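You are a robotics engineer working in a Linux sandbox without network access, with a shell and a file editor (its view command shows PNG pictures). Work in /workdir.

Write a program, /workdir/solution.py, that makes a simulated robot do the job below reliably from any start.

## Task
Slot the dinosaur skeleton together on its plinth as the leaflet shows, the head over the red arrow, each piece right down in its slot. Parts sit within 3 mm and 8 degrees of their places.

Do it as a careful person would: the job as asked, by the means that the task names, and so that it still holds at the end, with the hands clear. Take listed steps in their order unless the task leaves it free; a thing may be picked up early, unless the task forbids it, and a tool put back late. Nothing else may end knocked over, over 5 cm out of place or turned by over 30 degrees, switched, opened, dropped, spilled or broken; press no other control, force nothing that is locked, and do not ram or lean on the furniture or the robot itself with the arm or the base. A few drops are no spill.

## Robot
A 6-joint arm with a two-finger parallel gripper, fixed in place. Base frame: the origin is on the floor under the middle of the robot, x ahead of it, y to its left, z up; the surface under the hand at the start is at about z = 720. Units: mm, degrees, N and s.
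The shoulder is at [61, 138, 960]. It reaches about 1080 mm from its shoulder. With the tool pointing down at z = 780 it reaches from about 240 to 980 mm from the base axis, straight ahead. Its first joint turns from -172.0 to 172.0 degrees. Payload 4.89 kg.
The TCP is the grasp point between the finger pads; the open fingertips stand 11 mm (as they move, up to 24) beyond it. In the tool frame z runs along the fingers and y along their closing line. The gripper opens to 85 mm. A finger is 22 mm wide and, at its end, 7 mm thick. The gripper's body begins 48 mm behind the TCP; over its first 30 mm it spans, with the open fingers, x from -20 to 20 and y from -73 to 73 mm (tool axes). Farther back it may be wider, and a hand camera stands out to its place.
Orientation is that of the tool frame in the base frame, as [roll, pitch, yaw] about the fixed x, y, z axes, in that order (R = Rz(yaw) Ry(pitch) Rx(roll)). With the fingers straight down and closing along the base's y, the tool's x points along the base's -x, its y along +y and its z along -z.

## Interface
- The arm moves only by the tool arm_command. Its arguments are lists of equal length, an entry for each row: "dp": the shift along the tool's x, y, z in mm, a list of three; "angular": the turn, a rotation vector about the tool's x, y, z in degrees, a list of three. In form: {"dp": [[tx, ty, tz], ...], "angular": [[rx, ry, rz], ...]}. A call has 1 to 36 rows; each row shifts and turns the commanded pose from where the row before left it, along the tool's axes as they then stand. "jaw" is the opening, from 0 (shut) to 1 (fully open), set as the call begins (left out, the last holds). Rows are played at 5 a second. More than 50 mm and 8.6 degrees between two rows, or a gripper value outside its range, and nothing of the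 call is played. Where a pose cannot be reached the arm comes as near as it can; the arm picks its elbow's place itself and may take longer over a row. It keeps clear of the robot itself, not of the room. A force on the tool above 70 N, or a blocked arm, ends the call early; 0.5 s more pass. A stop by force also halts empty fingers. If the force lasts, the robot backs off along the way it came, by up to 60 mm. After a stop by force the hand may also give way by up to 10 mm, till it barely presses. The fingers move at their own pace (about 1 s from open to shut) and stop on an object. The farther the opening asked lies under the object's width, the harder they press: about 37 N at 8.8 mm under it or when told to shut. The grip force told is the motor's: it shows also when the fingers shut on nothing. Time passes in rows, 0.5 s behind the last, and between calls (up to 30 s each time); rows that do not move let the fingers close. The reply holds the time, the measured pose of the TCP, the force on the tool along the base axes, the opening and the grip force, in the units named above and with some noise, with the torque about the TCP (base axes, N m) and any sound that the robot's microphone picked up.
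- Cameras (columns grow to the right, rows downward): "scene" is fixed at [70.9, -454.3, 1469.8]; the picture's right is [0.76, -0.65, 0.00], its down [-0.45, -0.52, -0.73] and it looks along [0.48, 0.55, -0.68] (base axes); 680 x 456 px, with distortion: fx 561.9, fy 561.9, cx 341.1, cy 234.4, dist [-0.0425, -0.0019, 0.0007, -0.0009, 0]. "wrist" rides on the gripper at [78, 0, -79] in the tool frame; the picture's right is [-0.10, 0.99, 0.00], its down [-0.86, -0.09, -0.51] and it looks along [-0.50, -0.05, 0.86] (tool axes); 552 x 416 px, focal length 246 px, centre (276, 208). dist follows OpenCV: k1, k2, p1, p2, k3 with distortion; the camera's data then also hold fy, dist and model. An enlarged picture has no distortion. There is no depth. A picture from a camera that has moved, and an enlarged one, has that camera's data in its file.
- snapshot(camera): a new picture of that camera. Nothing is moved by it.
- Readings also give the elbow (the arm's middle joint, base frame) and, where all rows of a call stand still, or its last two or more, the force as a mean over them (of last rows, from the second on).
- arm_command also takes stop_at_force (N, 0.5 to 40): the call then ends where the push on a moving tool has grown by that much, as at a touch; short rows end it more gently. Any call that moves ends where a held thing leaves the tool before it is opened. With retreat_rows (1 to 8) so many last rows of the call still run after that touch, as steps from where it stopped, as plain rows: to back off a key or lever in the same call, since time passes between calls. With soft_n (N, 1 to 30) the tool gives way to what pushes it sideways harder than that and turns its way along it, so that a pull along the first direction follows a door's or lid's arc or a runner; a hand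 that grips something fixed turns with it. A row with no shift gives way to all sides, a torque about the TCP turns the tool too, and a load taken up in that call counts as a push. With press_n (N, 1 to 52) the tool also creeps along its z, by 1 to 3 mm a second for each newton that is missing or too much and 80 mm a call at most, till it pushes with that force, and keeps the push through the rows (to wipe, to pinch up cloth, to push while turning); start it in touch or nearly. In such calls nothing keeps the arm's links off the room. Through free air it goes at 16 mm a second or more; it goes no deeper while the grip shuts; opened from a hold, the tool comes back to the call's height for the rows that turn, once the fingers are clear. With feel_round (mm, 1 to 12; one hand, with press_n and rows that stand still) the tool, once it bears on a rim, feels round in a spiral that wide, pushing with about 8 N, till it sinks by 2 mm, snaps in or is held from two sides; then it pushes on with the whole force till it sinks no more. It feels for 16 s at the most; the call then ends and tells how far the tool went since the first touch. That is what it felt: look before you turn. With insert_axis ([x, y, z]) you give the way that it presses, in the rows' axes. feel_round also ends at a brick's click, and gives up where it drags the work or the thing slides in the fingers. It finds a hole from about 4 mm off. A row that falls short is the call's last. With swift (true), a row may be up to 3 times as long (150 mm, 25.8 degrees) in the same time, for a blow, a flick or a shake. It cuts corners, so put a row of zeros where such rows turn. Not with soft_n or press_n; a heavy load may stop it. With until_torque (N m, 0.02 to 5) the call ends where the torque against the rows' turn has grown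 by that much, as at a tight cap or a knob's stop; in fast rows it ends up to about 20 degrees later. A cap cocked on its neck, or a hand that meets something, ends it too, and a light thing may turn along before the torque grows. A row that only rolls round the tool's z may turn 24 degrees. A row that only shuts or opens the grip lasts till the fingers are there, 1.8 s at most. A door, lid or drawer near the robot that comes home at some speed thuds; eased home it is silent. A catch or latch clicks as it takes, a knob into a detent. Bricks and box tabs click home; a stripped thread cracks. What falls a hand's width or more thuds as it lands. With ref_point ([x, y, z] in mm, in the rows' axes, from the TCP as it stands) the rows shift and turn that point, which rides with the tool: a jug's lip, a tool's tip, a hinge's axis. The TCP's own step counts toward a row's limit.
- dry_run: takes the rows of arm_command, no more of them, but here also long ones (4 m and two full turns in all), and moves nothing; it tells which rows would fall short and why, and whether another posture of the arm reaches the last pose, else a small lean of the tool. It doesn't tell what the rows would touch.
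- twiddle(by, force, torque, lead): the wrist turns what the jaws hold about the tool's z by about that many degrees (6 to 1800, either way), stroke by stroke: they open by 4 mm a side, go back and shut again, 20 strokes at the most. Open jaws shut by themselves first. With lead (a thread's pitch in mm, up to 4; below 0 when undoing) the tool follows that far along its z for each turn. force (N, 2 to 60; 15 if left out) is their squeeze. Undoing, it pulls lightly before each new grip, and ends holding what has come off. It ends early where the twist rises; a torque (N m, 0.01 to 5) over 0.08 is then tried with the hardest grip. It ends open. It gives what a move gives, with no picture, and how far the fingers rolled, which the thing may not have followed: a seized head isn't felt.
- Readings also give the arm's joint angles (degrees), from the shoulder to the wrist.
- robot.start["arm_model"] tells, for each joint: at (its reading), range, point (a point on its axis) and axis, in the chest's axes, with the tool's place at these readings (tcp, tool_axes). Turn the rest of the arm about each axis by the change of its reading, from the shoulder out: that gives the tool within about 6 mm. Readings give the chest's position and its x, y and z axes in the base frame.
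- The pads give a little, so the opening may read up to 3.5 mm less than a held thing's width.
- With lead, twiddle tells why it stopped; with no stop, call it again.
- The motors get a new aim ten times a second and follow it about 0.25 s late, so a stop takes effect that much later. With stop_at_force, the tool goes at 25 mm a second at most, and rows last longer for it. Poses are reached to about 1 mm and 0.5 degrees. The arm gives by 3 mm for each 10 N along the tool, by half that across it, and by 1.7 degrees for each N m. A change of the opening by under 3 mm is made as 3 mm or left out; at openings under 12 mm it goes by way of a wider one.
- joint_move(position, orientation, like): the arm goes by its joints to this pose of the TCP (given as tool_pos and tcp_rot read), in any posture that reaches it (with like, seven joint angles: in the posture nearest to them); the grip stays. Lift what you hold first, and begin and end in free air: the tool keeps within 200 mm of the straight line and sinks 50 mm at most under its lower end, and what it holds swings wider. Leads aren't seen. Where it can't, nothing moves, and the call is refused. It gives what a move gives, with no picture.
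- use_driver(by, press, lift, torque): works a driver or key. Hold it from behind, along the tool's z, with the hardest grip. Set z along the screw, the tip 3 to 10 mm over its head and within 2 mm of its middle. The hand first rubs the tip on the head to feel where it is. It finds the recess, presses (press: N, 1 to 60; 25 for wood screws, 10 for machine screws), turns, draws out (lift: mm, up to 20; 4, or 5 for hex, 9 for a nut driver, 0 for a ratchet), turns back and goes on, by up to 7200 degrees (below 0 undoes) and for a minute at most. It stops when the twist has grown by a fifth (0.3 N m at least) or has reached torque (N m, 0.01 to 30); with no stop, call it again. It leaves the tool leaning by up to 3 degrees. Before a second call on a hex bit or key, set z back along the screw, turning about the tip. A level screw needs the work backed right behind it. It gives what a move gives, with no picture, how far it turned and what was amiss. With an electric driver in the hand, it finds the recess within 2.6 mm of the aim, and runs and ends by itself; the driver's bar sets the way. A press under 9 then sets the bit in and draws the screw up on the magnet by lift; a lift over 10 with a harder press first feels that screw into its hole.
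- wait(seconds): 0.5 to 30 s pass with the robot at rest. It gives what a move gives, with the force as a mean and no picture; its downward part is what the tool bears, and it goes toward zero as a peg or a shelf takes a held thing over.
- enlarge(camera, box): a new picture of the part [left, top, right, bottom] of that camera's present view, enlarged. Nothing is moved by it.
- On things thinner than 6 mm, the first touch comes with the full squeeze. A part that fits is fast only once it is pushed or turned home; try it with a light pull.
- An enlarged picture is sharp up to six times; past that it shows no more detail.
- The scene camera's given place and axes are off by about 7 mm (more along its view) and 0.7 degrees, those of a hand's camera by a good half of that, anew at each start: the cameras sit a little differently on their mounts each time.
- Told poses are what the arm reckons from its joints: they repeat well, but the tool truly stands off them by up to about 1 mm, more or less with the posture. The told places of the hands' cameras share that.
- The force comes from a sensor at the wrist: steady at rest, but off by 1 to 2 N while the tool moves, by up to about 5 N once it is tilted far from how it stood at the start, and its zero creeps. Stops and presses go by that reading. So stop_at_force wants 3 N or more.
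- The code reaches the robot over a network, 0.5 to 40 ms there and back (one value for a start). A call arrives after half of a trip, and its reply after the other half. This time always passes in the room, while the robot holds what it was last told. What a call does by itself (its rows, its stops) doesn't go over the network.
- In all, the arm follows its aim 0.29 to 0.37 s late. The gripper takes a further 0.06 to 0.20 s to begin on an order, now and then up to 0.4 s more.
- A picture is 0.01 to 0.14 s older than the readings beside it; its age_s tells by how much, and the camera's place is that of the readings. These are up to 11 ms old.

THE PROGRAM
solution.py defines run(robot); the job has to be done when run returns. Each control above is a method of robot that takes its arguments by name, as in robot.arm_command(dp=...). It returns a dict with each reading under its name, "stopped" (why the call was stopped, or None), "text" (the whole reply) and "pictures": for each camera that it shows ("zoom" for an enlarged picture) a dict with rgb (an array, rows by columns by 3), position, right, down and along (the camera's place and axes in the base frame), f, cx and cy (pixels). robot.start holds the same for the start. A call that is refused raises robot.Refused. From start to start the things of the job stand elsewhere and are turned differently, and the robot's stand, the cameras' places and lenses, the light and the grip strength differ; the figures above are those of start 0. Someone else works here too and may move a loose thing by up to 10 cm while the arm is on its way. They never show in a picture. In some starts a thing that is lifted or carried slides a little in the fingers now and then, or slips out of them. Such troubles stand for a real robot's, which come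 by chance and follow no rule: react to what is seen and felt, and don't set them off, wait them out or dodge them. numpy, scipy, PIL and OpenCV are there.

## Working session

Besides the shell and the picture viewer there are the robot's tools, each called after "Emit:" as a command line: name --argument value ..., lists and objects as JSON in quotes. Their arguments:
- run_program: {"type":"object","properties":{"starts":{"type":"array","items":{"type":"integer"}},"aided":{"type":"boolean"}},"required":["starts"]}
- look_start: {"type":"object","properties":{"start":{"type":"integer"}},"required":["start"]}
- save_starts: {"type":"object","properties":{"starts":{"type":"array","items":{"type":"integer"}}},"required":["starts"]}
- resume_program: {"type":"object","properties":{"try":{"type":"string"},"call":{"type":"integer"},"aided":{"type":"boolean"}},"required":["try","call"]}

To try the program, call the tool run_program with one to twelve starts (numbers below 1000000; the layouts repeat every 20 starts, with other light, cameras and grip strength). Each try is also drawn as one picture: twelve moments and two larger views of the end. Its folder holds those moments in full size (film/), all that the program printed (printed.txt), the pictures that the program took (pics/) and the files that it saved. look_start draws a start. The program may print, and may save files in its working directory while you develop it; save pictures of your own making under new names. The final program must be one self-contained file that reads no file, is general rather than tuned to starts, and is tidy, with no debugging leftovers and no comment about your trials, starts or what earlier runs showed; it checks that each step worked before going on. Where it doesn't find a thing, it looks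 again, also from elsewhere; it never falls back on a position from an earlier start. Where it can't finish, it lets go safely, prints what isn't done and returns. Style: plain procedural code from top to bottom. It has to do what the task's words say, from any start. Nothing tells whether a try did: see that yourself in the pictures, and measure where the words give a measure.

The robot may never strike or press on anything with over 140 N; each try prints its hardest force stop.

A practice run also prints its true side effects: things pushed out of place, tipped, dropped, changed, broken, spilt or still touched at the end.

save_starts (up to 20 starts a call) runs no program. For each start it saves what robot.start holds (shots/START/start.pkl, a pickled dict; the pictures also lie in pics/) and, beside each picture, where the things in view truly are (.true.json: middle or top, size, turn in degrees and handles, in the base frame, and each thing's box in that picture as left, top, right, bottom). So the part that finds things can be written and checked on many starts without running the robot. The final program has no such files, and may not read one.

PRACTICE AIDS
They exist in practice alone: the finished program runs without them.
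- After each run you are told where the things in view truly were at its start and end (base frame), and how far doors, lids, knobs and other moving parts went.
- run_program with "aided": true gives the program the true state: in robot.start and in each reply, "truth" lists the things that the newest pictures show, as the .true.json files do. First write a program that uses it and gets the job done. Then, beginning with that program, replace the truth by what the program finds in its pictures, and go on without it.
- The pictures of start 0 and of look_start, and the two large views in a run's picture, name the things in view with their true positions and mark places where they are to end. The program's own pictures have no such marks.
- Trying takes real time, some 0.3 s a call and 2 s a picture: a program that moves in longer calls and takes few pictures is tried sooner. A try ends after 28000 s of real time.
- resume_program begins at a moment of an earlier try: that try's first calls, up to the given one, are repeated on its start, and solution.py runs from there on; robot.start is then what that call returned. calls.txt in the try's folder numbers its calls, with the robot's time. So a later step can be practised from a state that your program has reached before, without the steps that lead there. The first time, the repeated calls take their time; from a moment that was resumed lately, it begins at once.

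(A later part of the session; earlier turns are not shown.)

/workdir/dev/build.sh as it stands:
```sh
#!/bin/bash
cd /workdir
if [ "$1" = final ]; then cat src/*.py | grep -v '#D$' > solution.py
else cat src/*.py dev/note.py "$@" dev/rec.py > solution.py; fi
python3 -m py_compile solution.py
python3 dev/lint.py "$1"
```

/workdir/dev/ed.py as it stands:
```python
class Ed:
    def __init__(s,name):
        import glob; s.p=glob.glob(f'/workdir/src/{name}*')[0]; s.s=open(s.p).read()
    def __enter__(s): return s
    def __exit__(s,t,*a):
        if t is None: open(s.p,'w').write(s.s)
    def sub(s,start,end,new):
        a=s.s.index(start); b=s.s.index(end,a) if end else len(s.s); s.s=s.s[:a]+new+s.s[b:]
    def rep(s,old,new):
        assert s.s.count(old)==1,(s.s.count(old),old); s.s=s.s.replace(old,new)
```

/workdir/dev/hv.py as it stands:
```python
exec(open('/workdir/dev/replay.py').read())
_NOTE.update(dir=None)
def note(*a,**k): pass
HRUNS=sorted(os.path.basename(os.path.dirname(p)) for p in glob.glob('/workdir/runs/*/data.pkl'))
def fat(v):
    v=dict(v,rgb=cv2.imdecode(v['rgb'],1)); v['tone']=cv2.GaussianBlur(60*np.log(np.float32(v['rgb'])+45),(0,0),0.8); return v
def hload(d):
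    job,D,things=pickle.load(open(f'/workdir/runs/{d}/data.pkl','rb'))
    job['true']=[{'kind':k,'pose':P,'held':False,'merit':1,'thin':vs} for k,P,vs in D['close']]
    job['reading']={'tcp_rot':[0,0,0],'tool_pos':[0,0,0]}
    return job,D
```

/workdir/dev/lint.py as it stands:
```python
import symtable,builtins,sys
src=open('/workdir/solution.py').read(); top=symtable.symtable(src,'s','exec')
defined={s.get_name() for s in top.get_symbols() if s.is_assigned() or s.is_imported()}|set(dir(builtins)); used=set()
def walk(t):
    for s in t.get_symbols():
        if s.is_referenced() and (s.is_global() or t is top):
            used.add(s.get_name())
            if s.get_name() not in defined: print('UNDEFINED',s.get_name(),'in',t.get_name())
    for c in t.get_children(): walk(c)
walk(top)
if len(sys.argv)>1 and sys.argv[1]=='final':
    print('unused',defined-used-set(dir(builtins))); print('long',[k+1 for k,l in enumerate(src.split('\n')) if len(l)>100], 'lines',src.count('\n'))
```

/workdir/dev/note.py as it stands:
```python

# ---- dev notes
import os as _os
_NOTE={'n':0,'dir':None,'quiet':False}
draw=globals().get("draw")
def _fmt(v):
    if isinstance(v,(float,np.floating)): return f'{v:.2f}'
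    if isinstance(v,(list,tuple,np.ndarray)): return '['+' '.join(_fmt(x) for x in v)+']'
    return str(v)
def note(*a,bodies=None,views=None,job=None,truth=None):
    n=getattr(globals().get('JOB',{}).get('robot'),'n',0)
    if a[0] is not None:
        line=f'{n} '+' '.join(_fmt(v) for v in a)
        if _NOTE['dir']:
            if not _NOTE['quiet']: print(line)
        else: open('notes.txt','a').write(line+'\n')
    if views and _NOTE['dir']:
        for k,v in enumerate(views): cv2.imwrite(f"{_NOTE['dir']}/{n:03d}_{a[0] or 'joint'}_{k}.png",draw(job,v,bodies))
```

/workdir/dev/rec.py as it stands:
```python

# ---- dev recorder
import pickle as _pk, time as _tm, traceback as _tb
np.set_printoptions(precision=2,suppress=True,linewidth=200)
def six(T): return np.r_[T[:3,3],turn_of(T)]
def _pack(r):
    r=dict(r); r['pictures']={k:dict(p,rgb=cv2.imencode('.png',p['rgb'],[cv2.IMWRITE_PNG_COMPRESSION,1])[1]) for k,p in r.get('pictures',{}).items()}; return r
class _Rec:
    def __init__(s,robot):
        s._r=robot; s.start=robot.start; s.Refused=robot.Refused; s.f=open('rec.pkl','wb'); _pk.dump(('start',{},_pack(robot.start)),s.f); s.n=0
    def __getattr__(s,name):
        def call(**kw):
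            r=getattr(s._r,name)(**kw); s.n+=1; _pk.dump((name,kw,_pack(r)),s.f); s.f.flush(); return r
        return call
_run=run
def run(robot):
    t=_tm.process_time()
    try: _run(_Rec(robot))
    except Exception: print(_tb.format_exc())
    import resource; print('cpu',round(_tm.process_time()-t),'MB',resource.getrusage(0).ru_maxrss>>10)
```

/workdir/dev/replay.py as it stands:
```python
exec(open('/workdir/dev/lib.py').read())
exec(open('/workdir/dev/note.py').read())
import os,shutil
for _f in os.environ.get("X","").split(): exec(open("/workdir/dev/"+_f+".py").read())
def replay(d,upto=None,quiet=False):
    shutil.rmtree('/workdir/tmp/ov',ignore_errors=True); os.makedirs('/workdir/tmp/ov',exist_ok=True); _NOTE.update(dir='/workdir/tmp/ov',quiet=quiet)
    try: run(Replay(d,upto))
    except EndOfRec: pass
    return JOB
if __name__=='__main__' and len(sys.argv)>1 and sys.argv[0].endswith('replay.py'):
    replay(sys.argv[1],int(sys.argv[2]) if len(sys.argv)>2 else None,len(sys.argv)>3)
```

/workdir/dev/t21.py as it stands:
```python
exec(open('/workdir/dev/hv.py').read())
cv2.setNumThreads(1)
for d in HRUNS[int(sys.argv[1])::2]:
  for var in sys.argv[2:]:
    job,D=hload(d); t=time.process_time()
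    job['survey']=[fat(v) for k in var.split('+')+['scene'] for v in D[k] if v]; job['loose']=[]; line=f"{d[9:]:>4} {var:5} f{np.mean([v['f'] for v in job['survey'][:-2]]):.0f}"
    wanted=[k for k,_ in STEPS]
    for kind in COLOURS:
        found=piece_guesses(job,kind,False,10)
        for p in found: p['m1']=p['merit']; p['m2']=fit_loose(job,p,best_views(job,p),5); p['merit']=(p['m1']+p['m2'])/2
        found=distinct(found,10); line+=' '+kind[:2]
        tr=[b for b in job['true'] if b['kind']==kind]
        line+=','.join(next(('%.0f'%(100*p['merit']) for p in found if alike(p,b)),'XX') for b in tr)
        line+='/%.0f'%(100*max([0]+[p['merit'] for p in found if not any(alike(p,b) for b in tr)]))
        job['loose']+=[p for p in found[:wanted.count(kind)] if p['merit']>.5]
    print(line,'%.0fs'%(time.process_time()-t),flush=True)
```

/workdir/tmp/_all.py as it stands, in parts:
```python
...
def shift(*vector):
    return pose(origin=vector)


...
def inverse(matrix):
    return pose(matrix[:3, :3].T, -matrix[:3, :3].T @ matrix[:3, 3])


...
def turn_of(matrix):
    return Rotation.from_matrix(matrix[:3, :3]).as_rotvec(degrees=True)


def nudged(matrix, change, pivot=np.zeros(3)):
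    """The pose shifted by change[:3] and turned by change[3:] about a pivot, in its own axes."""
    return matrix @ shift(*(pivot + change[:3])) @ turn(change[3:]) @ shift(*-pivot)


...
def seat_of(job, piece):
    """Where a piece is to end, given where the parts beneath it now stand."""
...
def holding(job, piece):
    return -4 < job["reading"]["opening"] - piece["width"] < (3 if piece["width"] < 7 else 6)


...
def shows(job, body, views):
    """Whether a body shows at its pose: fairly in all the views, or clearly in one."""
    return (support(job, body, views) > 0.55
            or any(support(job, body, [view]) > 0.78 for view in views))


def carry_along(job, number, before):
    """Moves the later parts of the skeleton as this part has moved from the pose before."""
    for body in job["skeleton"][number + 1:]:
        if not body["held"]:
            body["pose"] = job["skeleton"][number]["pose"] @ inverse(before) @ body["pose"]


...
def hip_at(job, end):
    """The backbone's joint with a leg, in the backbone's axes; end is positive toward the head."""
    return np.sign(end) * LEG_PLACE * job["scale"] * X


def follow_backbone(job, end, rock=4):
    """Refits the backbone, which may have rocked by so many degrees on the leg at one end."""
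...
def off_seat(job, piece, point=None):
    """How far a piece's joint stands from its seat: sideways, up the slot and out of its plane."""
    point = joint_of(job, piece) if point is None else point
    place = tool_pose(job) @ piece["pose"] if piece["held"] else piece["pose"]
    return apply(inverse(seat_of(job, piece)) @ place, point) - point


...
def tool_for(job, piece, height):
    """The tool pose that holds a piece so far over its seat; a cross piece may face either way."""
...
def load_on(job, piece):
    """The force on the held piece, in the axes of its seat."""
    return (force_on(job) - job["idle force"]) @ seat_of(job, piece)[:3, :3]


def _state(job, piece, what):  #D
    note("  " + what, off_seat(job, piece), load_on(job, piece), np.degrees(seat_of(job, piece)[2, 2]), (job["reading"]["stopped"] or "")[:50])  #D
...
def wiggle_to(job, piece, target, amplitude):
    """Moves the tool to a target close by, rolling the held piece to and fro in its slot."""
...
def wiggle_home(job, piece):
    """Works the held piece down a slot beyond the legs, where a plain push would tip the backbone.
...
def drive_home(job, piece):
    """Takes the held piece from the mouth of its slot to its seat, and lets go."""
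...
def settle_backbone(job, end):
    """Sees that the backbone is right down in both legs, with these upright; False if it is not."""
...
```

```bash
cd /workdir && cat dev/state.py dev/resume.sh dev/x5.py; ls tmp/state; python3 - <<'E'
import sys; sys.path.insert(0,'dev')
from ed import Ed
with Ed('60') as e:
    e.rep('''        angles = [(90 * quarter + random.normal(), 90, 0) for quarter in range(200)]''','''        angles = [(90 * k + 16 * random.uniform(-1, 1) ** 3, 90, 0) for k in range(1500)]''')
    e.rep("square in a rack, or any at all","about square in a rack, or any")
    e.rep("Y / 10)","Y / 5)")
E
(python3 dev/t21.py 1 whole > tmp/b.txt 2>&1 & SRC=tmp/src_046 python3 dev/state.py 046_start34 505 2>&1 | tail -3; wait); cat tmp/b.txt
```

```text
# state.py RUN upto : dumps the job after each measure_joint to tmp/state/RUN_call.pkl
exec(open('/workdir/dev/replay.py').read())
os.makedirs('/workdir/tmp/state',exist_ok=True)
def note(*a,**k): pass
_mj=measure_joint
def measure_joint(job,piece,doubt):
    r=_mj(job,piece,doubt)
    st={k:job[k] for k in job if k not in('robot','survey','reading','obstacles')}
    v=piece.pop('views'); st['piece']=piece
    st['pictures']={k:dict(p,rgb=p['rgb'].shape) for k,p in job['robot'].start['pictures'].items()}
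    pickle.dump(st,open(f'/workdir/tmp/state/{sys.argv[1]}_{job["robot"].n}.pkl','wb')); piece['views']=v
    return r
replay(sys.argv[1],int(sys.argv[2]),True)
#!/bin/bash
# resume.sh STATE harness.py
cd /workdir
python3 - "$1" > tmp/st.py <<'P'
import sys,base64,zlib
print("_STATE=%r"%base64.b64encode(zlib.compress(open(f'/workdir/tmp/state/{sys.argv[1]}.pkl','rb').read())))
print('''def _load(robot):
    import pickle,base64,zlib
    job=pickle.loads(zlib.decompress(base64.b64decode(_STATE))); job.update(robot=robot,reading=dict(robot.start))
    robot.start=dict(robot.start,pictures={k:dict(p,rgb=np.zeros(p['rgb'],np.uint8)) for k,p in job['pictures'].items()})
    globals()['JOB']=job; return job''')
P
dev/build.sh tmp/st.py "$2"
def run(robot):
    job=_load(robot); piece=job['piece']; piece['views']=[]
    if not slot_in(job,piece): return print('failed')
    job["loose"] = without(job["loose"], piece); job["skeleton"].append(piece)
    if not settle_piece(job,piece): return print('failed 2')
    note('DONE')
    if len(job['skeleton'])<15: survey(job)
    for kind, along in STEPS[len(job['skeleton'])-1:]:
        if not add_piece(job, kind, along): return print("Not done:", kind)
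    move_by(job, 80 * Z)
040_start20_100.pkl
040_start20_131.pkl
040_start20_193.pkl
040_start20_224.pkl
040_start20_255.pkl
040_start20_286.pkl
040_start20_317.pkl
040_start20_348.pkl
040_start20_379.pkl
040_start20_434.pkl
040_start20_512.pkl
040_start20_56.pkl
040_start20_614.pkl
040_start20_63.pkl
040_start20_669.pkl
040_start20_93.pkl
040_start25_116.pkl
040_start25_160.pkl
040_start25_191.pkl
040_start25_222.pkl
040_start25_254.pkl
040_start25_286.pkl
040_start25_317.pkl
040_start25_350.pkl
040_start25_389.pkl
040_start25_485.pkl
040_start25_56.pkl
040_start25_590.pkl
040_start25_643.pkl
040_start25_85.pkl
 113 whole f210 fo86/37 hi83/36 ba69/63 la76,70/57 me77,75/51 sm81,83/44 fr72/43 ho77/51 ta73,75,71/46 57s
 124 whole f229 fo91/39 hi90/35 ba77/63 la88,88/51 me80,84/43 sm64,75/52 fr80/43 ho75/57 ta69,74,72/36 55s
 130 whole f248 fo76/38 hi85/37 ba62/56 la80,51/49 me73,65/46 sm68,72/44 fr75/34 ho64/49 ta78,56,61/43 56s
  32 whole f231 fo90/40 hi92/36 ba81/69 la86,84/53 me80,77/54 sm75,78/47 fr81/39 ho78/50 ta74,75,76/46 56s
```

```bash
cd /workdir && cat > dev/wg.py <<'E'
# wiggle statistics: per wiggle, strokes, gap sequence, push, rock
import sys,re,glob
for d in sorted(sum((glob.glob('runs/'+a+'*') for a in sys.argv[1:]),[])):
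    try: L=open(d+'/notes.txt').read().split('\n')
    except: continue
    cur=[];kind='';prev=''
    for l in L+['0 END']:
        w=l.split()
        if len(w)<2: continue
        if w[1]=='inspect': kind=w[2][:2]
        if w[1]=='push' and prev=='bb':
            v=[float(x) for x in re.findall(r'-?\d+\.\d+',l)]; cur.append((v[1],v[4],v[6]))
        elif w[1]!='bb' and cur:
            print(d[5:],kind,len(cur),'maxrock %.0f maxpush %.0f'%(max(abs(c[2]) for c in cur),max(c[1] for c in cur)),' '.join('%.1f/%.0f'%c[:2] for c in cur[-7:])); cur=[]
        prev=w[1]
E
python3 dev/wg.py 046 | cut -c5-130
```

```text
start28 ta 8 maxrock 0 maxpush 3 13.3/-0 8.7/-0 8.0/3 5.4/-1 3.7/-0 2.1/-0 0.2/0
start28 ta 9 maxrock 2 maxpush 3 11.0/-0 9.2/-1 8.4/3 5.7/2 3.3/-0 1.2/-1 -0.0/-1
start28 ta 12 maxrock 8 maxpush 4 9.3/3 9.3/3 10.0/3 8.9/4 8.3/3 3.5/3 0.8/3
start28 fr 9 maxrock 0 maxpush 3 8.0/0 7.1/0 5.5/-0 3.4/0 1.6/0 0.4/3 0.5/3
start28 ho 10 maxrock 1 maxpush 3 9.2/1 7.8/0 5.8/-0 3.6/1 1.8/-0 0.3/-0 0.0/-0
start31 ta 6 maxrock 0 maxpush 3 18.2/3 13.6/0 9.4/1 6.3/0 2.4/0 -0.3/3
start31 ta 7 maxrock 1 maxpush 3 18.8/3 14.2/1 10.8/1 8.6/2 6.0/1 2.9/1 -0.6/0
start31 ta 10 maxrock 6 maxpush 5 11.2/1 9.6/1 9.3/2 8.6/4 4.2/1 1.2/1 -0.2/5
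start31 fr 6 maxrock 0 maxpush 3 17.9/3 12.6/0 8.3/-0 5.0/0 2.0/0 0.1/0
start31 ho 12 maxrock 2 maxpush 3 7.6/3 6.2/1 5.1/1 3.7/1 2.4/2 1.2/1 -0.5/0
start33 ta 5 maxrock 1 maxpush 4 16.7/4 10.5/3 6.3/3 2.5/-0 -0.9/4
start33 ta 6 maxrock 2 maxpush 3 18.2/3 13.0/0 9.2/1 5.7/1 2.4/2 -0.1/2
start33 ta 10 maxrock 1 maxpush 2 10.5/-0 8.0/0 6.3/1 4.5/-0 2.9/-0 1.0/-0 -0.1/1
start33 fr 6 maxrock 0 maxpush 3 17.8/3 12.7/0 7.9/0 4.7/-1 0.6/-0 -0.6/3
start33 ho 6 maxrock 1 maxpush 5 19.9/5 13.3/1 9.0/2 5.8/1 2.9/1 -0.1/3
start34 ta 8 maxrock 1 maxpush 4 13.0/1 9.2/1 7.2/0 5.7/4 3.1/1 0.8/1 -1.5/1
start34 ta 9 maxrock 0 maxpush 0 9.9/-0 8.0/0 6.8/0 5.1/-0 2.6/0 1.1/-1 0.0/-0
start34 ta 20 maxrock 6 maxpush 3 7.8/2 7.5/3 7.7/3 7.8/3 7.7/3 8.1/3 7.6/1
start34 ta 12 maxrock 28 maxpush 12 2.5/4 1.6/9 1.5/6 3.9/5 3.8/4 5.6/4 2.5/12
start34 fr 9 maxrock 0 maxpush 5 9.8/1 8.8/1 6.6/1 4.9/1 3.4/1 1.4/1 -0.0/1
start34 ho 20 maxrock 3 maxpush 3 6.3/0 5.7/1 5.7/0 4.2/0 4.4/1 2.3/1 1.2/1
```

```bash
cd /workdir && ls tmp/state | grep 046; sed -n 500,514p runs/046_start34/calls.txt | cut -c1-100; SRC=tmp/src_046 python3 dev/state.py 046_start34 510 2>&1 | tail -3; ls tmp/state | grep 046 | tail -5
```

```text
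046_start34_118.pkl
046_start34_181.pkl
046_start34_213.pkl
046_start34_244.pkl
046_start34_275.pkl
046_start34_315.pkl
046_start34_372.pkl
046_start34_404.pkl
046_start34_455.pkl
046_start34_56.pkl
046_start34_86.pkl
500 847.4 s arm_command
501 847.4 s enlarge
502 849.5 s arm_command
503 850.9 s arm_command
504 853.0 s arm_command
505 858.4 s arm_command
506 858.4 s enlarge
507 858.5 s enlarge
508 858.8 s enlarge
509 858.9 s enlarge
510 860.6 s arm_command
511 863.2 s arm_command
512 863.2 s enlarge
513 863.2 s enlarge
514 869.4 s arm_command
046_start34_404.pkl
046_start34_455.pkl
046_start34_509.pkl
046_start34_56.pkl
046_start34_86.pkl
```

```bash
cd /workdir && python3 - <<'E'
import sys; sys.path.insert(0,'dev')
from ed import Ed
with Ed('80') as e:
    e.sub('def wiggle_home(','def drive_home(','''def wiggle_home(job, piece):
    """Works the held piece down a slot beyond the legs, where a plain push would tip the backbone.

    Rolled to and fro, the slot's sides slip in turn under a light push; where they stick, the
    strokes grow. The hand leans a little with the backbone's rocking, or the piece would jam.
    """
    backbone, hip = job["skeleton"][3], hip_at(job, piece["along"])
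    rest, last_gap, stalls = backbone["pose"], np.inf, 0
    for _ in range(20):
        follow_backbone(job, piece["along"])
        _state(job, piece, "push")  #D
        gap, push = off_seat(job, piece)[1], load_on(job, piece)[1]
        rock = turn_of(inverse(rest) @ backbone["pose"])[2]
        stalls = stalls + 1 if last_gap - gap < 0.8 else 0
        bears = gap < 0.3 or gap < 1.3 and last_gap - gap < 0.4 or gap < 2 and push > 3
        if bears or push > 10 or abs(rock) > 11 or not holding(job, piece):
            break
        if gap > 12 and not stalls:
            lead, amplitude, lean = 4, 7, 0
        else:
            lead, amplitude, lean = min(2.2 + stalls, 6), min(5 + stalls, 7), np.clip(rock, -3, 3)
        leaning = nudged(rest, np.array([0, 0, 0, 0, 0, lean]), hip) @ inverse(backbone["pose"])
        wiggle_to(job, piece, leaning @ tool_for(job, piece, max(gap - lead, -0.7)), amplitude)
        last_gap = gap


''')
E
dev/resume.sh 046_start34_509 dev/x5.py
```

```text
(no output)
```

Emit:
resume_program --try "046_start34" --call 509 --aided true

```text
start 34: the program ran to its end; ended at 1283 s after 254 calls; force stops 0; side effects: none; picture: runs/053_start34/film.png
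truly, at the start (base frame, mm): hind leg piece middle [560.0, 199.0, 778.0], turned 83.0 degrees; foreleg piece middle [505.0, -253.0, 778.0], turned 83.0 degrees; backbone middle [695.0, -20.0, 754.0], turned 90.0 degrees; small rib middle [563.0, 231.0, 759.0], turned 83.0 degrees; medium rib middle [498.0, -317.0, 764.0], turned 83.0 degrees; large rib middle [552.0, 135.0, 770.0], turned 83.0 degrees; large rib middle [490.0, -380.0, 770.0], turned 83.0 degrees; medium rib middle [571.0, 294.0, 764.0], turned 83.0 degrees; small rib middle [509.0, -221.0, 759.0], turned 83.0 degrees; tail bone middle [556.0, 167.0, 745.0], turned 83.0 degrees; tail bone middle [564.0, 263.0, 745.0], turned 83.0 degrees; tail bone middle [494.0, -349.0, 745.0], turned 83.0 degrees; neck frill middle [628.0, -340.0, 760.0], turned 82.0 degrees; horn piece middle [500.0, -285.0, 752.0], turned 83.0 degrees
truly, at the end (base frame, mm): hind leg piece middle [587.0, 28.0, 781.0], turned 83.0 degrees; foreleg piece middle [570.0, -122.0, 780.0], turned 84.0 degrees; backbone middle [579.0, -42.0, 823.0], turned -96.0 degrees; small rib middle [573.0, -98.0, 831.0], turned 84.0 degrees; medium rib middle [575.0, -77.0, 829.0], turned 84.0 degrees; large rib middle [580.0, -36.0, 827.0], turned 83.0 degrees; large rib middle [577.0, -57.0, 826.0], turned 84.0 degrees; medium rib middle [582.0, -15.0, 830.0], turned 82.0 degrees; small rib middle [584.0, 5.0, 832.0], turned 83.0 degrees; tail bone middle [590.0, 55.0, 833.0], turned 84.0 degrees; tail bone middle [595.0, 104.0, 819.0], turned 83.0 degrees; tail bone middle [592.0, 79.0, 826.0], turned 83.0 degrees; neck frill middle [567.0, -153.0, 848.0], turned 84.0 degrees; horn piece middle [564.0, -179.0, 840.0], turned 84.0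 degrees; dinosaur plinth middle [578.0, -47.0, 732.0], turned -97.0 degrees; black work board middle [573.0, -48.0, 727.0], turned -97.0 degrees
cpu 79 MB 325
```

```bash
cd /workdir && d=$(ls runs | tail -1); echo $d; grep -v "plinth\|route\|plan\|seen\|touch\|joint\|  bb" runs/$d/notes.txt | cut -c1-110; python3 dev/score.py ${d:0:3}
```

```text
053_start34
6   enter [0.35 16.76 -0.07] [-0.53 0.20 0.66] -0.06 
8   push [-0.04 17.30 -0.62] [-0.53 0.20 0.66] -0.45 
11   push [0.15 15.81 0.18] [0.26 1.10 0.58] 0.40 
14   push [-0.63 13.03 0.20] [-0.73 1.30 -0.22] 0.07 
17   push [-0.41 10.12 0.17] [-1.10 0.30 0.02] 0.10 
20   push [-0.63 8.60 -0.19] [-0.67 0.70 0.38] 0.08 
23   push [-0.06 8.42 -0.35] [-0.58 0.40 0.26] -0.03 
26   push [0.18 7.04 -0.16] [-0.43 1.32 -0.54] 0.82 
29   push [-0.18 7.14 -0.38] [0.31 1.50 -0.00] 1.06 
32   push [0.00 5.02 -0.28] [-0.00 0.60 -0.09] 1.18 
35   push [-0.26 3.82 -0.47] [0.47 0.30 -0.34] 1.04 
38   push [-0.25 3.66 -0.42] [-1.09 0.51 0.14] 1.71 
41   push [-0.22 1.99 -0.30] [-0.15 1.01 -0.57] 1.02 
44   push [-0.52 1.87 -0.17] [0.12 0.60 0.10] 0.98 
47   push [-0.42 1.42 -0.21] [0.08 1.10 -0.30] 0.59 
50   push [-0.38 -0.21 0.02] [-0.54 1.11 0.37] 0.24 
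57 BACK [-0.93 0.44 -0.03] [-0.93 0.39 -0.10] 0.93
60 CHECK tail bone [0.04 1.11 -0.04] [0.36 0.19 0.59] [0.91 0.84]
60 DONE
86 inspect frill 0.84 0.96 [84.39 -283.59 1.62 1.36 127.22 126.96]
92 grip 5.60 19.30 [-0.30 1.00 -0.90] [0.19 0.32 -0.17 0.10 0.30 0.04]
93   up 5.60 [0.30 0.40 -0.80] False
94 lift 5.60 [-2.20 -104.72 198.13] 
100   enter [-0.18 19.28 0.14] [-0.30 4.81 0.25] 0.06 
102   push [-0.56 19.25 0.26] [-0.32 4.80 0.26] 0.20 
105   push [-0.41 13.39 0.10] [0.12 0.30 -0.72] 0.32 
108   push [0.16 9.85 -0.02] [0.46 0.89 1.26] 0.06 
111   push [0.35 8.79 0.12] [-0.69 0.43 -0.02] 0.10 
114   push [-0.08 7.31 -0.26] [0.45 0.79 -1.46] -0.14 
117   push [-0.06 5.74 -0.21] [0.02 0.50 -1.61] 0.01 
120   push [0.23 3.83 -0.07] [-0.18 0.50 -0.78] 0.01 
123   push [-0.37 1.81 -0.11] [0.02 0.90 0.10] -0.04 
126   push [-0.12 -0.23 0.05] [0.76 0.79 -0.49] 0.01 
133 BACK [-0.78 0.53 -0.16] [-0.78 1.03 0.22] 1.03
136 CHECK frill [0.12 0.13 -0.11] [-0.10 0.08 0.33] [0.91 0.83]
136 DONE
144 inspect horns 0.59 0.54 [239.61 -179.45 3.70 45.69 54.53 55.09]
169 stock 1 [ho76]
173 inspect horns 0.76 0.94 [-49.60 -243.81 1.63 -1.22 -126.79 -126.60]
179 grip 5.60 19.80 [-0.90 0.00 -0.60] [-0.07 -0.03 -0.05 -0.10 0.30 0.17]
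180   up 5.60 [0.30 -0.60 -0.80] False
181 lift 5.60 [-16.00 -131.93 184.93] 
187   enter [-0.35 18.21 -0.08] [-1.36 4.32 0.66] -0.05 
189   push [-0.69 18.40 -0.26] [-1.37 4.32 0.67] 0.03 
192   push [-0.86 13.16 -0.15] [-1.34 -0.09 0.65] 0.24 
195   push [-0.24 9.96 -0.14] [-0.70 0.40 0.89] 0.32 
198   push [-1.03 7.60 -0.09] [-0.81 1.70 1.61] 0.34 
201   push [-0.58 5.06 -0.00] [-0.80 1.61 -0.10] 0.38 
204   push [-0.42 2.65 0.29] [0.08 2.40 0.40] 0.16 
207   push [0.03 -0.13 0.60] [-1.04 1.05 0.21] -0.77 
214 BACK [-0.84 0.90 -0.21] [-0.81 3.85 0.50] 2.25
214   leg [-0.15 -0.34 -1.33] [1.01 0.17 0.00] [0.83 0.94]
217   regrip 6.00 [-0.20 0.40 -0.90]
217   entered [-0.52 1.01 3.20] [-0.20 0.40 -0.90] 
218   reseat [0.78 1.01 -0.20] [-1.10 3.20 12.70] 
220   centred [0.48 0.11 -0.00] [1.80 3.60 4.90]
226 BACK [-0.24 0.60 -0.15] [-0.24 0.51 0.01] 0.52
229 CHECK horns [-0.17 2.85 0.09] [-1.66 -0.18 1.42] [0.91 0.87]
232   regrip 5.60 [0.00 -1.40 -0.20]
234   push [0.01 3.55 -0.57] [0.78 0.49 1.52] 0.10 
237   push [-0.15 2.40 0.02] [0.17 0.80 0.59] 0.27 
240   push [0.21 1.01 -0.21] [0.31 1.21 -1.55] 0.02 
243   push [0.83 -0.38 0.01] [-0.13 0.30 -0.19] 0.01 
250 BACK [-0.89 0.18 -0.03] [-0.89 0.85 0.02] -1.51
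253 CHECK horns [-0.15 0.32 -0.15] [-0.66 -0.05 0.20] [0.88 0.79]
253 DONETraceback (most recent call last):
  File "/workdir/dev/score.py", line 29, in <module>
    scale=float(re.search(r'scale (\S+)',N)[1])/(1000 if 'permille' in N else 1)
                ~~~~~~~~~~~~~~~~~~~~~~~~~~~^^^
TypeError: 'NoneType' object is not subscriptable
```

```bash
cd /workdir && cat dev/score.py; grep -h CHECK runs/04[0-6]*/notes.txt | sed -E 's/^[0-9]+ CHECK ([a-z ]+) \[[^ ]+ ([^ ]+) .*/\1,\2/' | python3 -c "
import sys,collections
R=collections.defaultdict(list)
for l in sys.stdin:
    k,v=l.split(','); R[k].append(float(v))
for k,v in R.items(): print(k,' '.join('%.1f'%x for x in sorted(v)))
"; python3 dev/score.py 046
```

```text
exec(open('/workdir/dev/lib.py').read())
import re,os
def score(things,scale):
    p=[o for o in things if 'plinth' in o['name']][0]
    job={'scale':scale,'skeleton':[{'kind':'plinth','pose':shift(*p['centre'])@turn(p['yaw']*Z)}]}
    out=[];worst=0
    for kind,along in STEPS:
        b={'kind':kind,'along':along}; b['pose']=seat_of(job,b); job['skeleton'].append(b)
        c=apply(b['pose'],np.r_[(KIT[kind]['low']+KIT[kind]['high'])/2*scale,0])
        cand=[o for o in things if NAMES.get(o['name'],o['name'])==kind]
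        if not cand: out.append(kind[:2]+'?'); continue
        o=min(cand,key=lambda o:np.linalg.norm(o['centre']-c)); e=(o['centre']-c)@job['skeleton'][0]['pose'][:3,:3]
        a=max(abs(wrapped(2*(o['yaw']-p['yaw']))/2),o.get('tilt',0)); worst=max(worst,np.linalg.norm(e))
        if np.linalg.norm(e)>1.8 or a>3: out.append(f"{kind[:2]}{along:.0f}[{e[0]:.1f} {e[1]:.1f} {e[2]:.1f}]{a:.0f}")
    return 'worst %.1f '%worst+' '.join(out[:6])
def last_things(d):
    sets=[]
    for n,kw,rep in load_rec(d)[-25:]:
        t=rep.get('truth')
        if t: sets.append(t['things'] if isinstance(t,dict) else t)
    things=[]
    for name in {o['name'] for s in sets for o in s}:
        things+=max([[o for o in s if o['name']==name] for s in sets[::-1]],key=len)
    return things
if sys.argv[0].endswith('score.py'):
  for pat in sys.argv[1:]:
    for d in sorted(glob.glob(f'/workdir/runs/{pat}*')):
        d=os.path.basename(d); N=open(f"/workdir/runs/{d}/notes.txt").read() if os.path.exists(f"/workdir/runs/{d}/notes.txt") else ""
        scale=float(re.search(r'scale (\S+)',N)[1])/(1000 if 'permille' in N else 1)
        rock=[]
        for part in re.split(r'\d+ inspect ',N)[1:]:
            r=[abs(float(m)) for m in re.findall(r'push \[.*?\] \[.*?\] (\S+)',part)]
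            if r and part[:2] in('ta','fr','ho'): rock.append('%.0f'%max(r))
        try: sc=score(last_things(d),scale)
        except Exception as e: sc='no truth'
        print(d,sc,'| rock',' '.join(rock),'| lifts',N.count(' lift '),'enters',N.count(' enter '),'regrips',N.count(' regrip '),'reseats',N.count(' reseat '),'inspects',N.count(' inspect '))
foreleg -0.7 -0.3 -0.2 -0.2 -0.1 -0.1 -0.0 -0.0 -0.0 -0.0 0.1 0.2
hind leg -0.5 -0.5 -0.4 -0.3 -0.3 -0.2 -0.1 0.1 0.1 0.2 0.2 0.2
large rib -0.3 -0.3 -0.2 -0.2 -0.2 -0.2 -0.2 -0.2 -0.2 -0.2 -0.2 -0.2 -0.1 -0.1 -0.1 -0.1 -0.1 0.0 0.0 0.1 0.1 0.2
medium rib -0.3 -0.2 -0.2 -0.2 -0.2 -0.2 -0.1 -0.1 -0.1 -0.0 -0.0 -0.0 -0.0 -0.0 0.0 0.0 0.0 0.0 0.2 0.2 0.2
small rib -0.4 -0.4 -0.4 -0.3 -0.3 -0.3 -0.3 -0.3 -0.2 -0.2 -0.2 -0.1 -0.1 -0.1 -0.0 -0.0 0.0 0.1 0.1 0.2 10.1 10.1 10.3 10.3 10.7 10.7 11.3
tail bone -0.7 -0.5 -0.5 -0.5 -0.4 -0.4 -0.4 -0.3 -0.3 -0.3 -0.3 -0.2 -0.2 -0.2 -0.2 -0.2 -0.2 -0.2 -0.1 -0.1 -0.1 0.1 0.1 0.2 0.4 0.6 0.6 0.8 1.0 1.0 1.1 1.6 9.6
frill -0.6 -0.5 -0.5 -0.4 -0.3 -0.3 -0.3 -0.3 -0.2 -0.2 -0.1
horns 0.2 0.2 0.2 0.5 0.5 0.5 0.5 0.7 1.5 1.5 3.1 8.2 8.6 8.8 10.9 16.6
046_start28 worst 2.2 la-10[-1.5 0.2 -0.1]4 ta-104[-0.4 1.6 1.4]1 | rock 0 2 8 0 1 | lifts 15 enters 14 regrips 7 reseats 7 inspects 16
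046_start30 worst 236.4 me32[-62.7 0.4 -0.3]0 sm-53[218.5 -49.5 -75.2]0 sm53[113.7 -49.5 -74.0]0 ta-104[-125.8 -46.3 -88.7]0 ta-129[-100.9 -46.3 -81.4]0 ta-154[-76.1 -46.3 -73.4]0 | rock  | lifts 6 enters 7 regrips 1 reseats 1 inspects 26
046_start31 worst 2.1 ta-129[0.4 -1.0 1.8]2 ta-154[-0.2 -1.0 1.6]1 | rock 0 1 6 0 2 | lifts 15 enters 14 regrips 6 reseats 6 inspects 15
046_start32 worst 326.2 ba0[-25.5 118.6 -70.4]9 la-10[-173.5 -46.7 -58.7]0 la11[-194.6 -46.7 -58.4]0 me-32[314.9 -50.3 -68.5]0 me32[251.1 -50.3 -67.6]0 sm-53[-229.9 -45.9 -75.6]0 | rock  | lifts 2 enters 2 regrips 0 reseats 0 inspects 10
046_start33 worst 2.8 me-32[-1.4 -0.2 0.5]4 ta-129[-0.3 -1.5 2.4]1 ta-154[-0.5 -1.8 0.5]1 | rock 1 2 1 0 1 | lifts 19 enters 14 regrips 6 reseats 6 inspects 21
046_start34 worst 3.0 la-10[-1.1 0.6 1.0]4 ta-104[-0.4 0.6 1.8]2 ta-129[0.1 -0.3 2.0]3 ta-154[-0.7 -0.4 2.9]3 ho137[0.5 1.3 1.8]3 | rock 1 0 28 0 3 | lifts 15 enters 14 regrips 8 reseats 7 inspects 23
```

```bash
cd /workdir && python3 - <<'E'
import sys; sys.path.insert(0,'dev')
from ed import Ed
with Ed('80') as e:
    e.rep('''        if not shows(job, backbone, views):
            views = follow_backbone(job, -end, 20)
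''','''        for pivot, height in ((-end, 3), (end, 3), (-end, 10), (end, 10)):
            if not shows(job, backbone, views):
                before = backbone["pose"]
                backbone["pose"] = seat_of(job, backbone) @ shift(0, height, 0)
                carry_along(job, 3, before)
                views = follow_backbone(job, pivot, 20)
''')
    e.rep("for allowed in (1.8, 2.0, 2.3, 2.6):","for allowed in (1.2, 1.6, 2.0, 2.5):")
with Ed('90') as e:
    e.rep('''                steps.pop(0)
''','''                steps.pop(0)
            if len(job["skeleton"]) > 3 and not settle_backbone(job, -1):
                print("The backbone is not right down in the legs.")
''')
E
dev/build.sh && cp -r src tmp/src_054
```

```text
(no output)
```

Emit:
run_program --starts '[30,32,35,36,37,38]' --aided true

```text
start 30: the program ran to its end; ended at 1208 s after 735 calls; force stops 0; side effects: none; picture: runs/054_start30/film.png
truly, at the start (base frame, mm): hind leg piece middle [732.0, -110.0, 780.0], turned -129.0 degrees; foreleg piece middle [481.0, -416.0, 780.0], turned 51.0 degrees; backbone middle [770.0, -320.0, 759.0], turned 51.0 degrees; small rib middle [794.0, -34.0, 760.0], turned 51.0 degrees; medium rib middle [440.0, -466.0, 766.0], turned 51.0 degrees; large rib middle [773.0, -59.0, 771.0], turned -129.0 degrees; large rib middle [399.0, -516.0, 771.0], turned 51.0 degrees; medium rib middle [835.0, 16.0, 766.0], turned 51.0 degrees; small rib middle [502.0, -390.0, 760.0], turned 51.0 degrees; tail bone middle [753.0, -85.0, 746.0], turned 51.0 degrees; tail bone middle [815.0, -9.0, 746.0], turned 51.0 degrees; tail bone middle [420.0, -491.0, 746.0], turned 51.0 degrees; neck frill middle [539.0, -556.0, 761.0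], turned 51.0 degrees; horn piece middle [460.0, -440.0, 753.0], turned 51.0 degrees; dinosaur plinth middle [654.0, -280.0, 734.0], turned -129.0 degrees; black work board middle [650.0, -277.0, 728.0], turned -129.0 degrees
truly, at the end (base frame, mm): hind leg piece middle [703.0, -221.0, 782.0], turned -129.0 degrees; foreleg piece middle [606.0, -340.0, 782.0], turned 50.0 degrees; backbone middle [658.0, -277.0, 825.0], turned -129.0 degrees; small rib middle [622.0, -321.0, 833.0], turned 51.0 degrees; medium rib middle [635.0, -305.0, 832.0], turned 51.0 degrees; large rib middle [661.0, -272.0, 829.0], turned -129.0 degrees; large rib middle [648.0, -289.0, 829.0], turned 51.0 degrees; medium rib middle [675.0, -256.0, 832.0], turned 51.0 degrees; small rib middle [688.0, -240.0, 834.0], turned 51.0 degrees; tail bone middle [720.0, -200.0, 834.0], turned 51.0 degrees; tail bone middle [751.0, -162.0, 821.0], turned 51.0 degrees; tail bone middle [735.0, -181.0, 827.0], turned 51.0 degrees; neck frill middle [586.0, -365.0, 850.0], turned 51.0 degrees; horn piece middle [570.0, -386.0, 843.0], turned 51.0 degrees; dinosaur plinth middle [655.0, -281.0, 734.0], turned -129.0 degrees; black work board middle [650.0, -277.0, 728.0], turned -129.0 degrees
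cpu 192 MB 319

start 32: the program ran to its end; ended at 1064 s after 652 calls; force stops 0; side effects: none; picture: runs/054_start32/film.png
truly, at the start (base frame, mm): hind leg piece middle [571.0, 168.0, 790.0], turned 87.0 degrees; foreleg piece middle [543.0, -298.0, 790.0], turned 87.0 degrees; backbone middle [724.0, -60.0, 766.0], turned 78.0 degrees; small rib middle [573.0, 201.0, 771.0], turned 87.0 degrees; medium rib middle [539.0, -364.0, 776.0], turned 87.0 degrees; large rib middle [567.0, 102.0, 782.0], turned -93.0 degrees; large rib middle [535.0, -430.0, 782.0], turned 87.0 degrees; medium rib middle [577.0, 266.0, 776.0], turned 87.0 degrees; small rib middle [545.0, -265.0, 771.0], turned 87.0 degrees; tail bone middle [569.0, 135.0, 757.0], turned -95.0 degrees; tail bone middle [575.0, 233.0, 757.0], turned 87.0 degrees; tail bone middle [537.0, -397.0, 757.0], turned 87.0 degrees; neck frill middle [674.0, -380.0, 772.0], turned 87.0 degrees; horn piece middle [540.0, -331.0, 763.0], turned 87.0 degrees; dinosaur plinth middle [604.0, -85.0, 744.0], turned -93.0 degrees; black work board middle [600.0, -84.0, 738.0], turned -93.0 degrees
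truly, at the end (base frame, mm): hind leg piece middle [610.0, -7.0, 793.0], turned 86.0 degrees; foreleg piece middle [601.0, -161.0, 793.0], turned 87.0 degrees; backbone middle [605.0, -79.0, 836.0], turned -93.0 degrees; small rib middle [602.0, -137.0, 845.0], turned 86.0 degrees; medium rib middle [604.0, -116.0, 843.0], turned 88.0 degrees; large rib middle [606.0, -73.0, 840.0], turned -93.0 degrees; large rib middle [605.0, -95.0, 840.0], turned 87.0 degrees; medium rib middle [607.0, -52.0, 844.0], turned 86.0 degrees; small rib middle [609.0, -31.0, 846.0], turned 87.0 degrees; tail bone middle [614.0, 71.0, 831.0], turned -94.0 degrees; tail bone middle [613.0, 46.0, 839.0], turned 87.0 degrees; tail bone middle [611.0, 21.0, 846.0], turned 87.0 degrees; neck frill middle [599.0, -194.0, 861.0], turned 87.0 degrees; horn piece middle [598.0, -221.0, 854.0], turned 87.0 degrees; dinosaur plinth middle [605.0, -84.0, 744.0], turned -93.0 degrees; black work board middle [600.0, -84.0, 738.0], turned -93.0 degrees
cpu 191 MB 320

start 35: the program ran to its end; ended at 1190 s after 716 calls; force stops 0; side effects: none; picture: runs/054_start35/film.png
truly, at the start (base frame, mm): hind leg piece middle [600.0, 205.0, 788.0], turned 86.0 degrees; foreleg piece middle [564.0, -275.0, 788.0], turned 86.0 degrees; backbone middle [742.0, -24.0, 764.0], turned 97.0 degrees; small rib middle [602.0, 238.0, 768.0], turned 86.0 degrees; medium rib middle [559.0, -342.0, 774.0], turned 86.0 degrees; large rib middle [595.0, 137.0, 780.0], turned 86.0 degrees; large rib middle [554.0, -410.0, 780.0], turned 86.0 degrees; medium rib middle [607.0, 306.0, 774.0], turned -94.0 degrees; small rib middle [566.0, -241.0, 768.0], turned 86.0 degrees;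 tail bone middle [597.0, 171.0, 754.0], turned 86.0 degrees; tail bone middle [605.0, 272.0, 754.0], turned 86.0 degrees; tail bone middle [556.0, -376.0, 754.0], turned 86.0 degrees; neck frill middle [697.0, -361.0, 769.0], turned 86.0 degrees; horn piece middle [560.0, -308.0, 761.0], turned 86.0 degrees; dinosaur plinth middle [630.0, -56.0, 741.0], turned -94.0 degrees; black work board middle [625.0, -55.0, 735.0], turned -94.0 degrees
truly, at the end (base frame, mm): hind leg piece middle [637.0, 25.0, 791.0], turned 86.0 degrees; foreleg piece middle [626.0, -134.0, 791.0], turned 86.0 degrees; backbone middle [632.0, -50.0, 836.0], turned -94.0 degrees; small rib middle [628.0, -110.0, 844.0], turned 86.0 degrees; medium rib middle [629.0, -88.0, 843.0], turned 87.0 degrees; large rib middle [632.0, -44.0, 840.0], turned 87.0 degrees; large rib middle [631.0, -67.0, 840.0], turned 87.0 degrees; medium rib middle [634.0, -22.0, 844.0], turned -94.0 degrees; small rib middle [635.0, 0.0, 846.0], turned 86.0 degrees; tail bone middle [641.0, 78.0, 838.0], turned 86.0 degrees; tail bone middle [639.0, 53.0, 845.0], turned 86.0 degrees; tail bone middle [642.0, 104.0, 830.0], turned 86.0 degrees; neck frill middle [624.0, -168.0, 862.0], turned 86.0 degrees; horn piece middle [622.0, -196.0, 856.0], turned 86.0 degrees; dinosaur plinth middle [632.0, -55.0, 741.0], turned -94.0 degrees; black work board middle [625.0, -55.0, 735.0], turned -94.0 degrees
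cpu 204 MB 324

start 36: the program ran to its end; ended at 1268 s after 729 calls; force stops 0; side effects: none; picture: runs/054_start36/film.png
truly, at the start (base frame, mm): hind leg piece middle [812.0, 42.0, 782.0], turned -47.0 degrees; foreleg piece middle [720.0, 139.0, 782.0], turned 133.0 degrees; backbone middle [661.0, 446.0, 761.0], turned 133.0 degrees; small rib middle [373.0, 508.0, 763.0], turned 133.0 degrees; medium rib middle [766.0, 91.0, 769.0], turned 133.0 degrees; large rib middle [442.0, 435.0, 774.0], turned 133.0 degrees; large rib middle [396.0, 484.0, 774.0], turned -47.0 degrees; medium rib middle [328.0, 556.0, 769.0], turned 133.0 degrees; small rib middle [697.0, 164.0, 763.0], turned 133.0 degrees; tail bone middle [419.0, 459.0, 748.0], turned 133.0 degrees; tail bone middle [350.0, 532.0, 748.0], turned 133.0 degrees; tail bone middle [789.0, 67.0, 748.0], turned 133.0 degrees; neck frill middle [871.0, 179.0, 764.0], turned 133.0 degrees; horn piece middle [742.0, 114.0, 755.0], turned 133.0 degrees; dinosaur plinth middle [605.0, 333.0, 735.0], turned -47.0 degrees; black work board middle [602.0, 330.0, 729.0], turned -47.0 degrees
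truly, at the end (base frame, mm): hind leg piece middle [551.0, 391.0, 785.0], turned -47.0 degrees; foreleg piece middle [659.0, 277.0, 785.0], turned 134.0 degrees; backbone middle [602.0, 337.0, 829.0], turned -47.0 degrees; small rib middle [642.0, 294.0, 838.0], turned 134.0 degrees; medium rib middle [627.0, 310.0, 836.0], turned 135.0 degrees; large rib middle [612.0, 326.0, 833.0], turned 133.0 degrees; large rib middle [597.0, 342.0, 833.0], turned -47.0 degrees; medium rib middle [583.0, 357.0, 837.0], turned 134.0 degrees; small rib middle [568.0, 373.0, 839.0], turned 133.0 degrees; tail bone middle [532.0, 411.0, 838.0], turned 133.0 degrees; tail bone middle [515.0, 429.0, 831.0], turned 133.0 degrees; tail bone middle [497.0, 448.0, 823.0], turned 134.0 degrees; neck frill middle [681.0, 252.0, 855.0], turned 134.0 degrees; horn piece middle [700.0, 232.0, 849.0], turned 132.0 degrees; dinosaur plinth middle [605.0, 334.0, 735.0], turned -47.0 degrees; black work board middle [602.0, 330.0, 729.0], turned -47.0 degrees
cpu 235 MB 321

start 37: the program ran to its end; ended at 1245 s after 773 calls; force stops 0; side effects: none; picture: runs/054_start37/film.png
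truly, at the start (base frame, mm): hind leg piece middle [544.0, -403.0, 781.0], turned 92.0 degrees; foreleg piece middle [540.0, -268.0, 781.0], turned 92.0 degrees; backbone middle [695.0, 8.0, 757.0], turned 82.0 degrees; small rib middle [526.0, 243.0, 761.0], turned 92.0 degrees; medium rib middle [542.0, -336.0, 767.0], turned 92.0 degrees; large rib middle [528.0, 142.0, 773.0], turned 92.0 degrees; large rib middle [527.0, 209.0, 773.0], turned 92.0 degrees; medium rib middle [528.0, 330.0, 764.0], turned 89.0 degrees; small rib middle [539.0, -235.0, 761.0], turned 92.0 degrees; tail bone middle [528.0, 175.0, 747.0], turned 92.0 degrees; tail bone middle [525.0, 276.0, 747.0], turned -86.0 degrees; tail bone middle [543.0, -369.0, 747.0], turned 92.0 degrees; neck frill middle [680.0, -340.0, 762.0], turned 92.0 degrees; horn piece middle [539.0, -302.0, 754.0], turned 92.0 degrees; dinosaur plinth middle [583.0, -45.0, 734.0], turned -88.0 degrees; black work board middle [578.0, -45.0, 728.0], turned -88.0 degrees
truly, at the end (base frame, mm): hind leg piece middle [582.0, 34.0, 784.0], turned 92.0 degrees; foreleg piece middle [587.0, -124.0, 784.0], turned 92.0 degrees; backbone middle [584.0, -40.0, 828.0], turned -88.0 degrees; small rib middle [586.0, -99.0, 837.0], turned 92.0 degrees; medium rib middle [584.0, -12.0, 836.0], turned 92.0 degrees; large rib middle [584.0, -34.0, 832.0], turned 92.0 degrees; large rib middle [585.0, -57.0, 832.0], turned 92.0 degrees; medium rib middle [585.0, -78.0, 835.0], turned 92.0 degrees; small rib middle [583.0, 9.0, 838.0], turned 92.0 degrees; tail bone middle [581.0, 88.0, 830.0], turned 92.0 degrees; tail bone middle [582.0, 62.0, 838.0], turned -88.0 degrees; tail bone middle [580.0, 113.0, 823.0],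 turned 92.0 degrees; neck frill middle [587.0, -158.0, 854.0], turned 92.0 degrees; horn piece middle [589.0, -186.0, 847.0], turned 92.0 degrees; dinosaur plinth middle [584.0, -45.0, 734.0], turned -88.0 degrees; black work board middle [578.0, -45.0, 728.0], turned -88.0 degrees
cpu 211 MB 319

start 38: the program ran to its end; ended at 1405 s after 821 calls; force stops 0; side effects: none; picture: runs/054_start38/film.png
truly, at the start (base frame, mm): hind leg piece middle [541.0, 187.0, 780.0], turned 96.0 degrees; foreleg piece middle [591.0, -267.0, 780.0], turned 96.0 degrees; backbone middle [723.0, 4.0, 760.0], turned 96.0 degrees; small rib middle [537.0, 219.0, 761.0], turned 96.0 degrees; medium rib middle [598.0, -331.0, 767.0], turned 96.0 degrees; large rib middle [548.0, 123.0, 772.0], turned 96.0 degrees; large rib middle [608.0, -413.0, 769.0], turned -83.0 degrees; medium rib middle [531.0, 303.0, 764.0], turned 94.0 degrees; small rib middle [588.0, -235.0, 761.0], turned 96.0 degrees; tail bone middle [545.0, 155.0, 748.0], turned 96.0 degrees; tail bone middle [534.0, 251.0, 748.0], turned 96.0 degrees; tail bone middle [602.0, -363.0, 748.0], turned 96.0 degrees; neck frill middle [731.0, -324.0, 762.0], turned 96.0 degrees; horn piece middle [593.0, -299.0, 754.0], turned 96.0 degrees; dinosaur plinth middle [615.0, -51.0, 735.0], turned -84.0 degrees; black work board middle [610.0, -51.0, 729.0], turned -84.0 degrees
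truly, at the end (base frame, mm): hind leg piece middle [608.0, 26.0, 783.0], turned 96.0 degrees; foreleg piece middle [625.0, -125.0, 783.0], turned 96.0 degrees; backbone middle [616.0, -45.0, 826.0], turned -83.0 degrees; small rib middle [623.0, -101.0, 834.0], turned 97.0 degrees; medium rib middle [620.0, -81.0, 832.0], turned 98.0 degrees; large rib middle [618.0, -60.0, 829.0], turned 97.0 degrees; large rib middle [615.0, -38.0, 830.0], turned -84.0 degrees; medium rib middle [613.0, -18.0, 834.0], turned 97.0 degrees; small rib middle [611.0, 2.0, 836.0], turned 96.0 degrees; tail bone middle [605.0, 52.0, 835.0], turned 97.0 degrees; tail bone middle [602.0, 77.0, 828.0], turned 97.0 degrees; tail bone middle [599.0, 101.0, 821.0], turned 96.0 degrees; neck frill middle [630.0, -156.0, 850.0], turned 97.0 degrees; horn piece middle [633.0, -183.0, 843.0], turned 97.0 degrees; dinosaur plinth middle [617.0, -50.0, 735.0], turned -83.0 degrees; black work board middle [610.0, -51.0, 729.0], turned -84.0 degrees
cpu 205 MB 322
```

```bash
cd /workdir; python3 dev/score.py 054; cat runs/054*/printed.txt; python3 dev/wg.py 054 | cut -c5-130 | awk '$5>2 || $3>14'
```

```text
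054_start30 worst 1.7  | rock 0 1 6 0 5 | lifts 14 enters 14 regrips 6 reseats 4 inspects 14
054_start32 worst 1.4  | rock 0 3 0 1 0 | lifts 14 enters 14 regrips 4 reseats 4 inspects 14
054_start35 worst 2.0 ho137[0.6 -0.1 1.9]3 | rock 0 1 5 0 6 | lifts 15 enters 14 regrips 4 reseats 3 inspects 15
054_start36 worst 1.8 ta-129[1.4 -1.0 -0.5]1 | rock 1 3 7 0 4 | lifts 16 enters 14 regrips 5 reseats 5 inspects 16
054_start37 worst 1.9 ta-104[-0.1 1.7 -0.5]0 ta-129[-0.3 1.6 -0.9]1 | rock 0 2 5 1 5 1 | lifts 15 enters 14 regrips 8 reseats 7 inspects 16
054_start38 worst 2.1 la-10[-2.0 -0.5 0.1]3 | rock 0 1 7 1 4 | lifts 14 enters 14 regrips 9 reseats 7 inspects 14
cpu 192 MB 319
cpu 191 MB 320
cpu 204 MB 324
cpu 235 MB 321
cpu 211 MB 319
cpu 205 MB 322
start30 ta 20 maxrock 6 maxpush 3 7.8/-1 7.0/2 7.4/1 6.7/1 5.8/0 4.3/2 2.6/1
start30 ho 13 maxrock 5 maxpush 3 7.0/2 5.8/2 5.3/2 3.5/3 2.6/2 1.5/1 1.1/2
start32 ta 10 maxrock 3 maxpush 2 9.3/0 9.2/2 7.6/1 6.3/-0 4.3/0 2.4/2 -0.3/2
start35 ta 14 maxrock 5 maxpush 3 8.3/0 7.5/-0 5.0/-0 3.5/1 2.0/1 0.5/1 -0.1/2
start35 ho 16 maxrock 6 maxpush 3 7.2/3 5.9/3 4.2/2 3.3/3 2.0/3 0.7/2 -0.2/2
start36 ta 10 maxrock 3 maxpush 3 10.2/-0 9.6/2 6.6/-0 4.3/1 2.2/1 0.5/3 0.4/-0
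start36 ta 20 maxrock 7 maxpush 3 5.5/-0 5.6/-0 4.1/0 3.5/0 2.5/0 2.3/1 1.3/0
start36 ho 11 maxrock 4 maxpush 4 8.1/4 6.5/1 4.9/2 3.2/2 2.4/2 0.7/2 -0.2/2
start37 ta 14 maxrock 5 maxpush 3 6.5/1 5.8/1 3.3/1 2.8/2 1.4/1 0.5/1 -0.1/2
start37 ho 17 maxrock 5 maxpush 7 5.9/3 4.6/3 3.6/4 2.3/2 1.0/2 0.6/2 -0.9/2
start38 ta 20 maxrock 7 maxpush 3 8.5/0 8.2/-0 8.4/0 8.1/0 6.7/-0 6.9/0 7.3/-1
start38 ho 19 maxrock 4 maxpush 4 6.2/3 4.4/2 3.3/2 2.4/3 1.3/1 0.4/2 1.1/1
```

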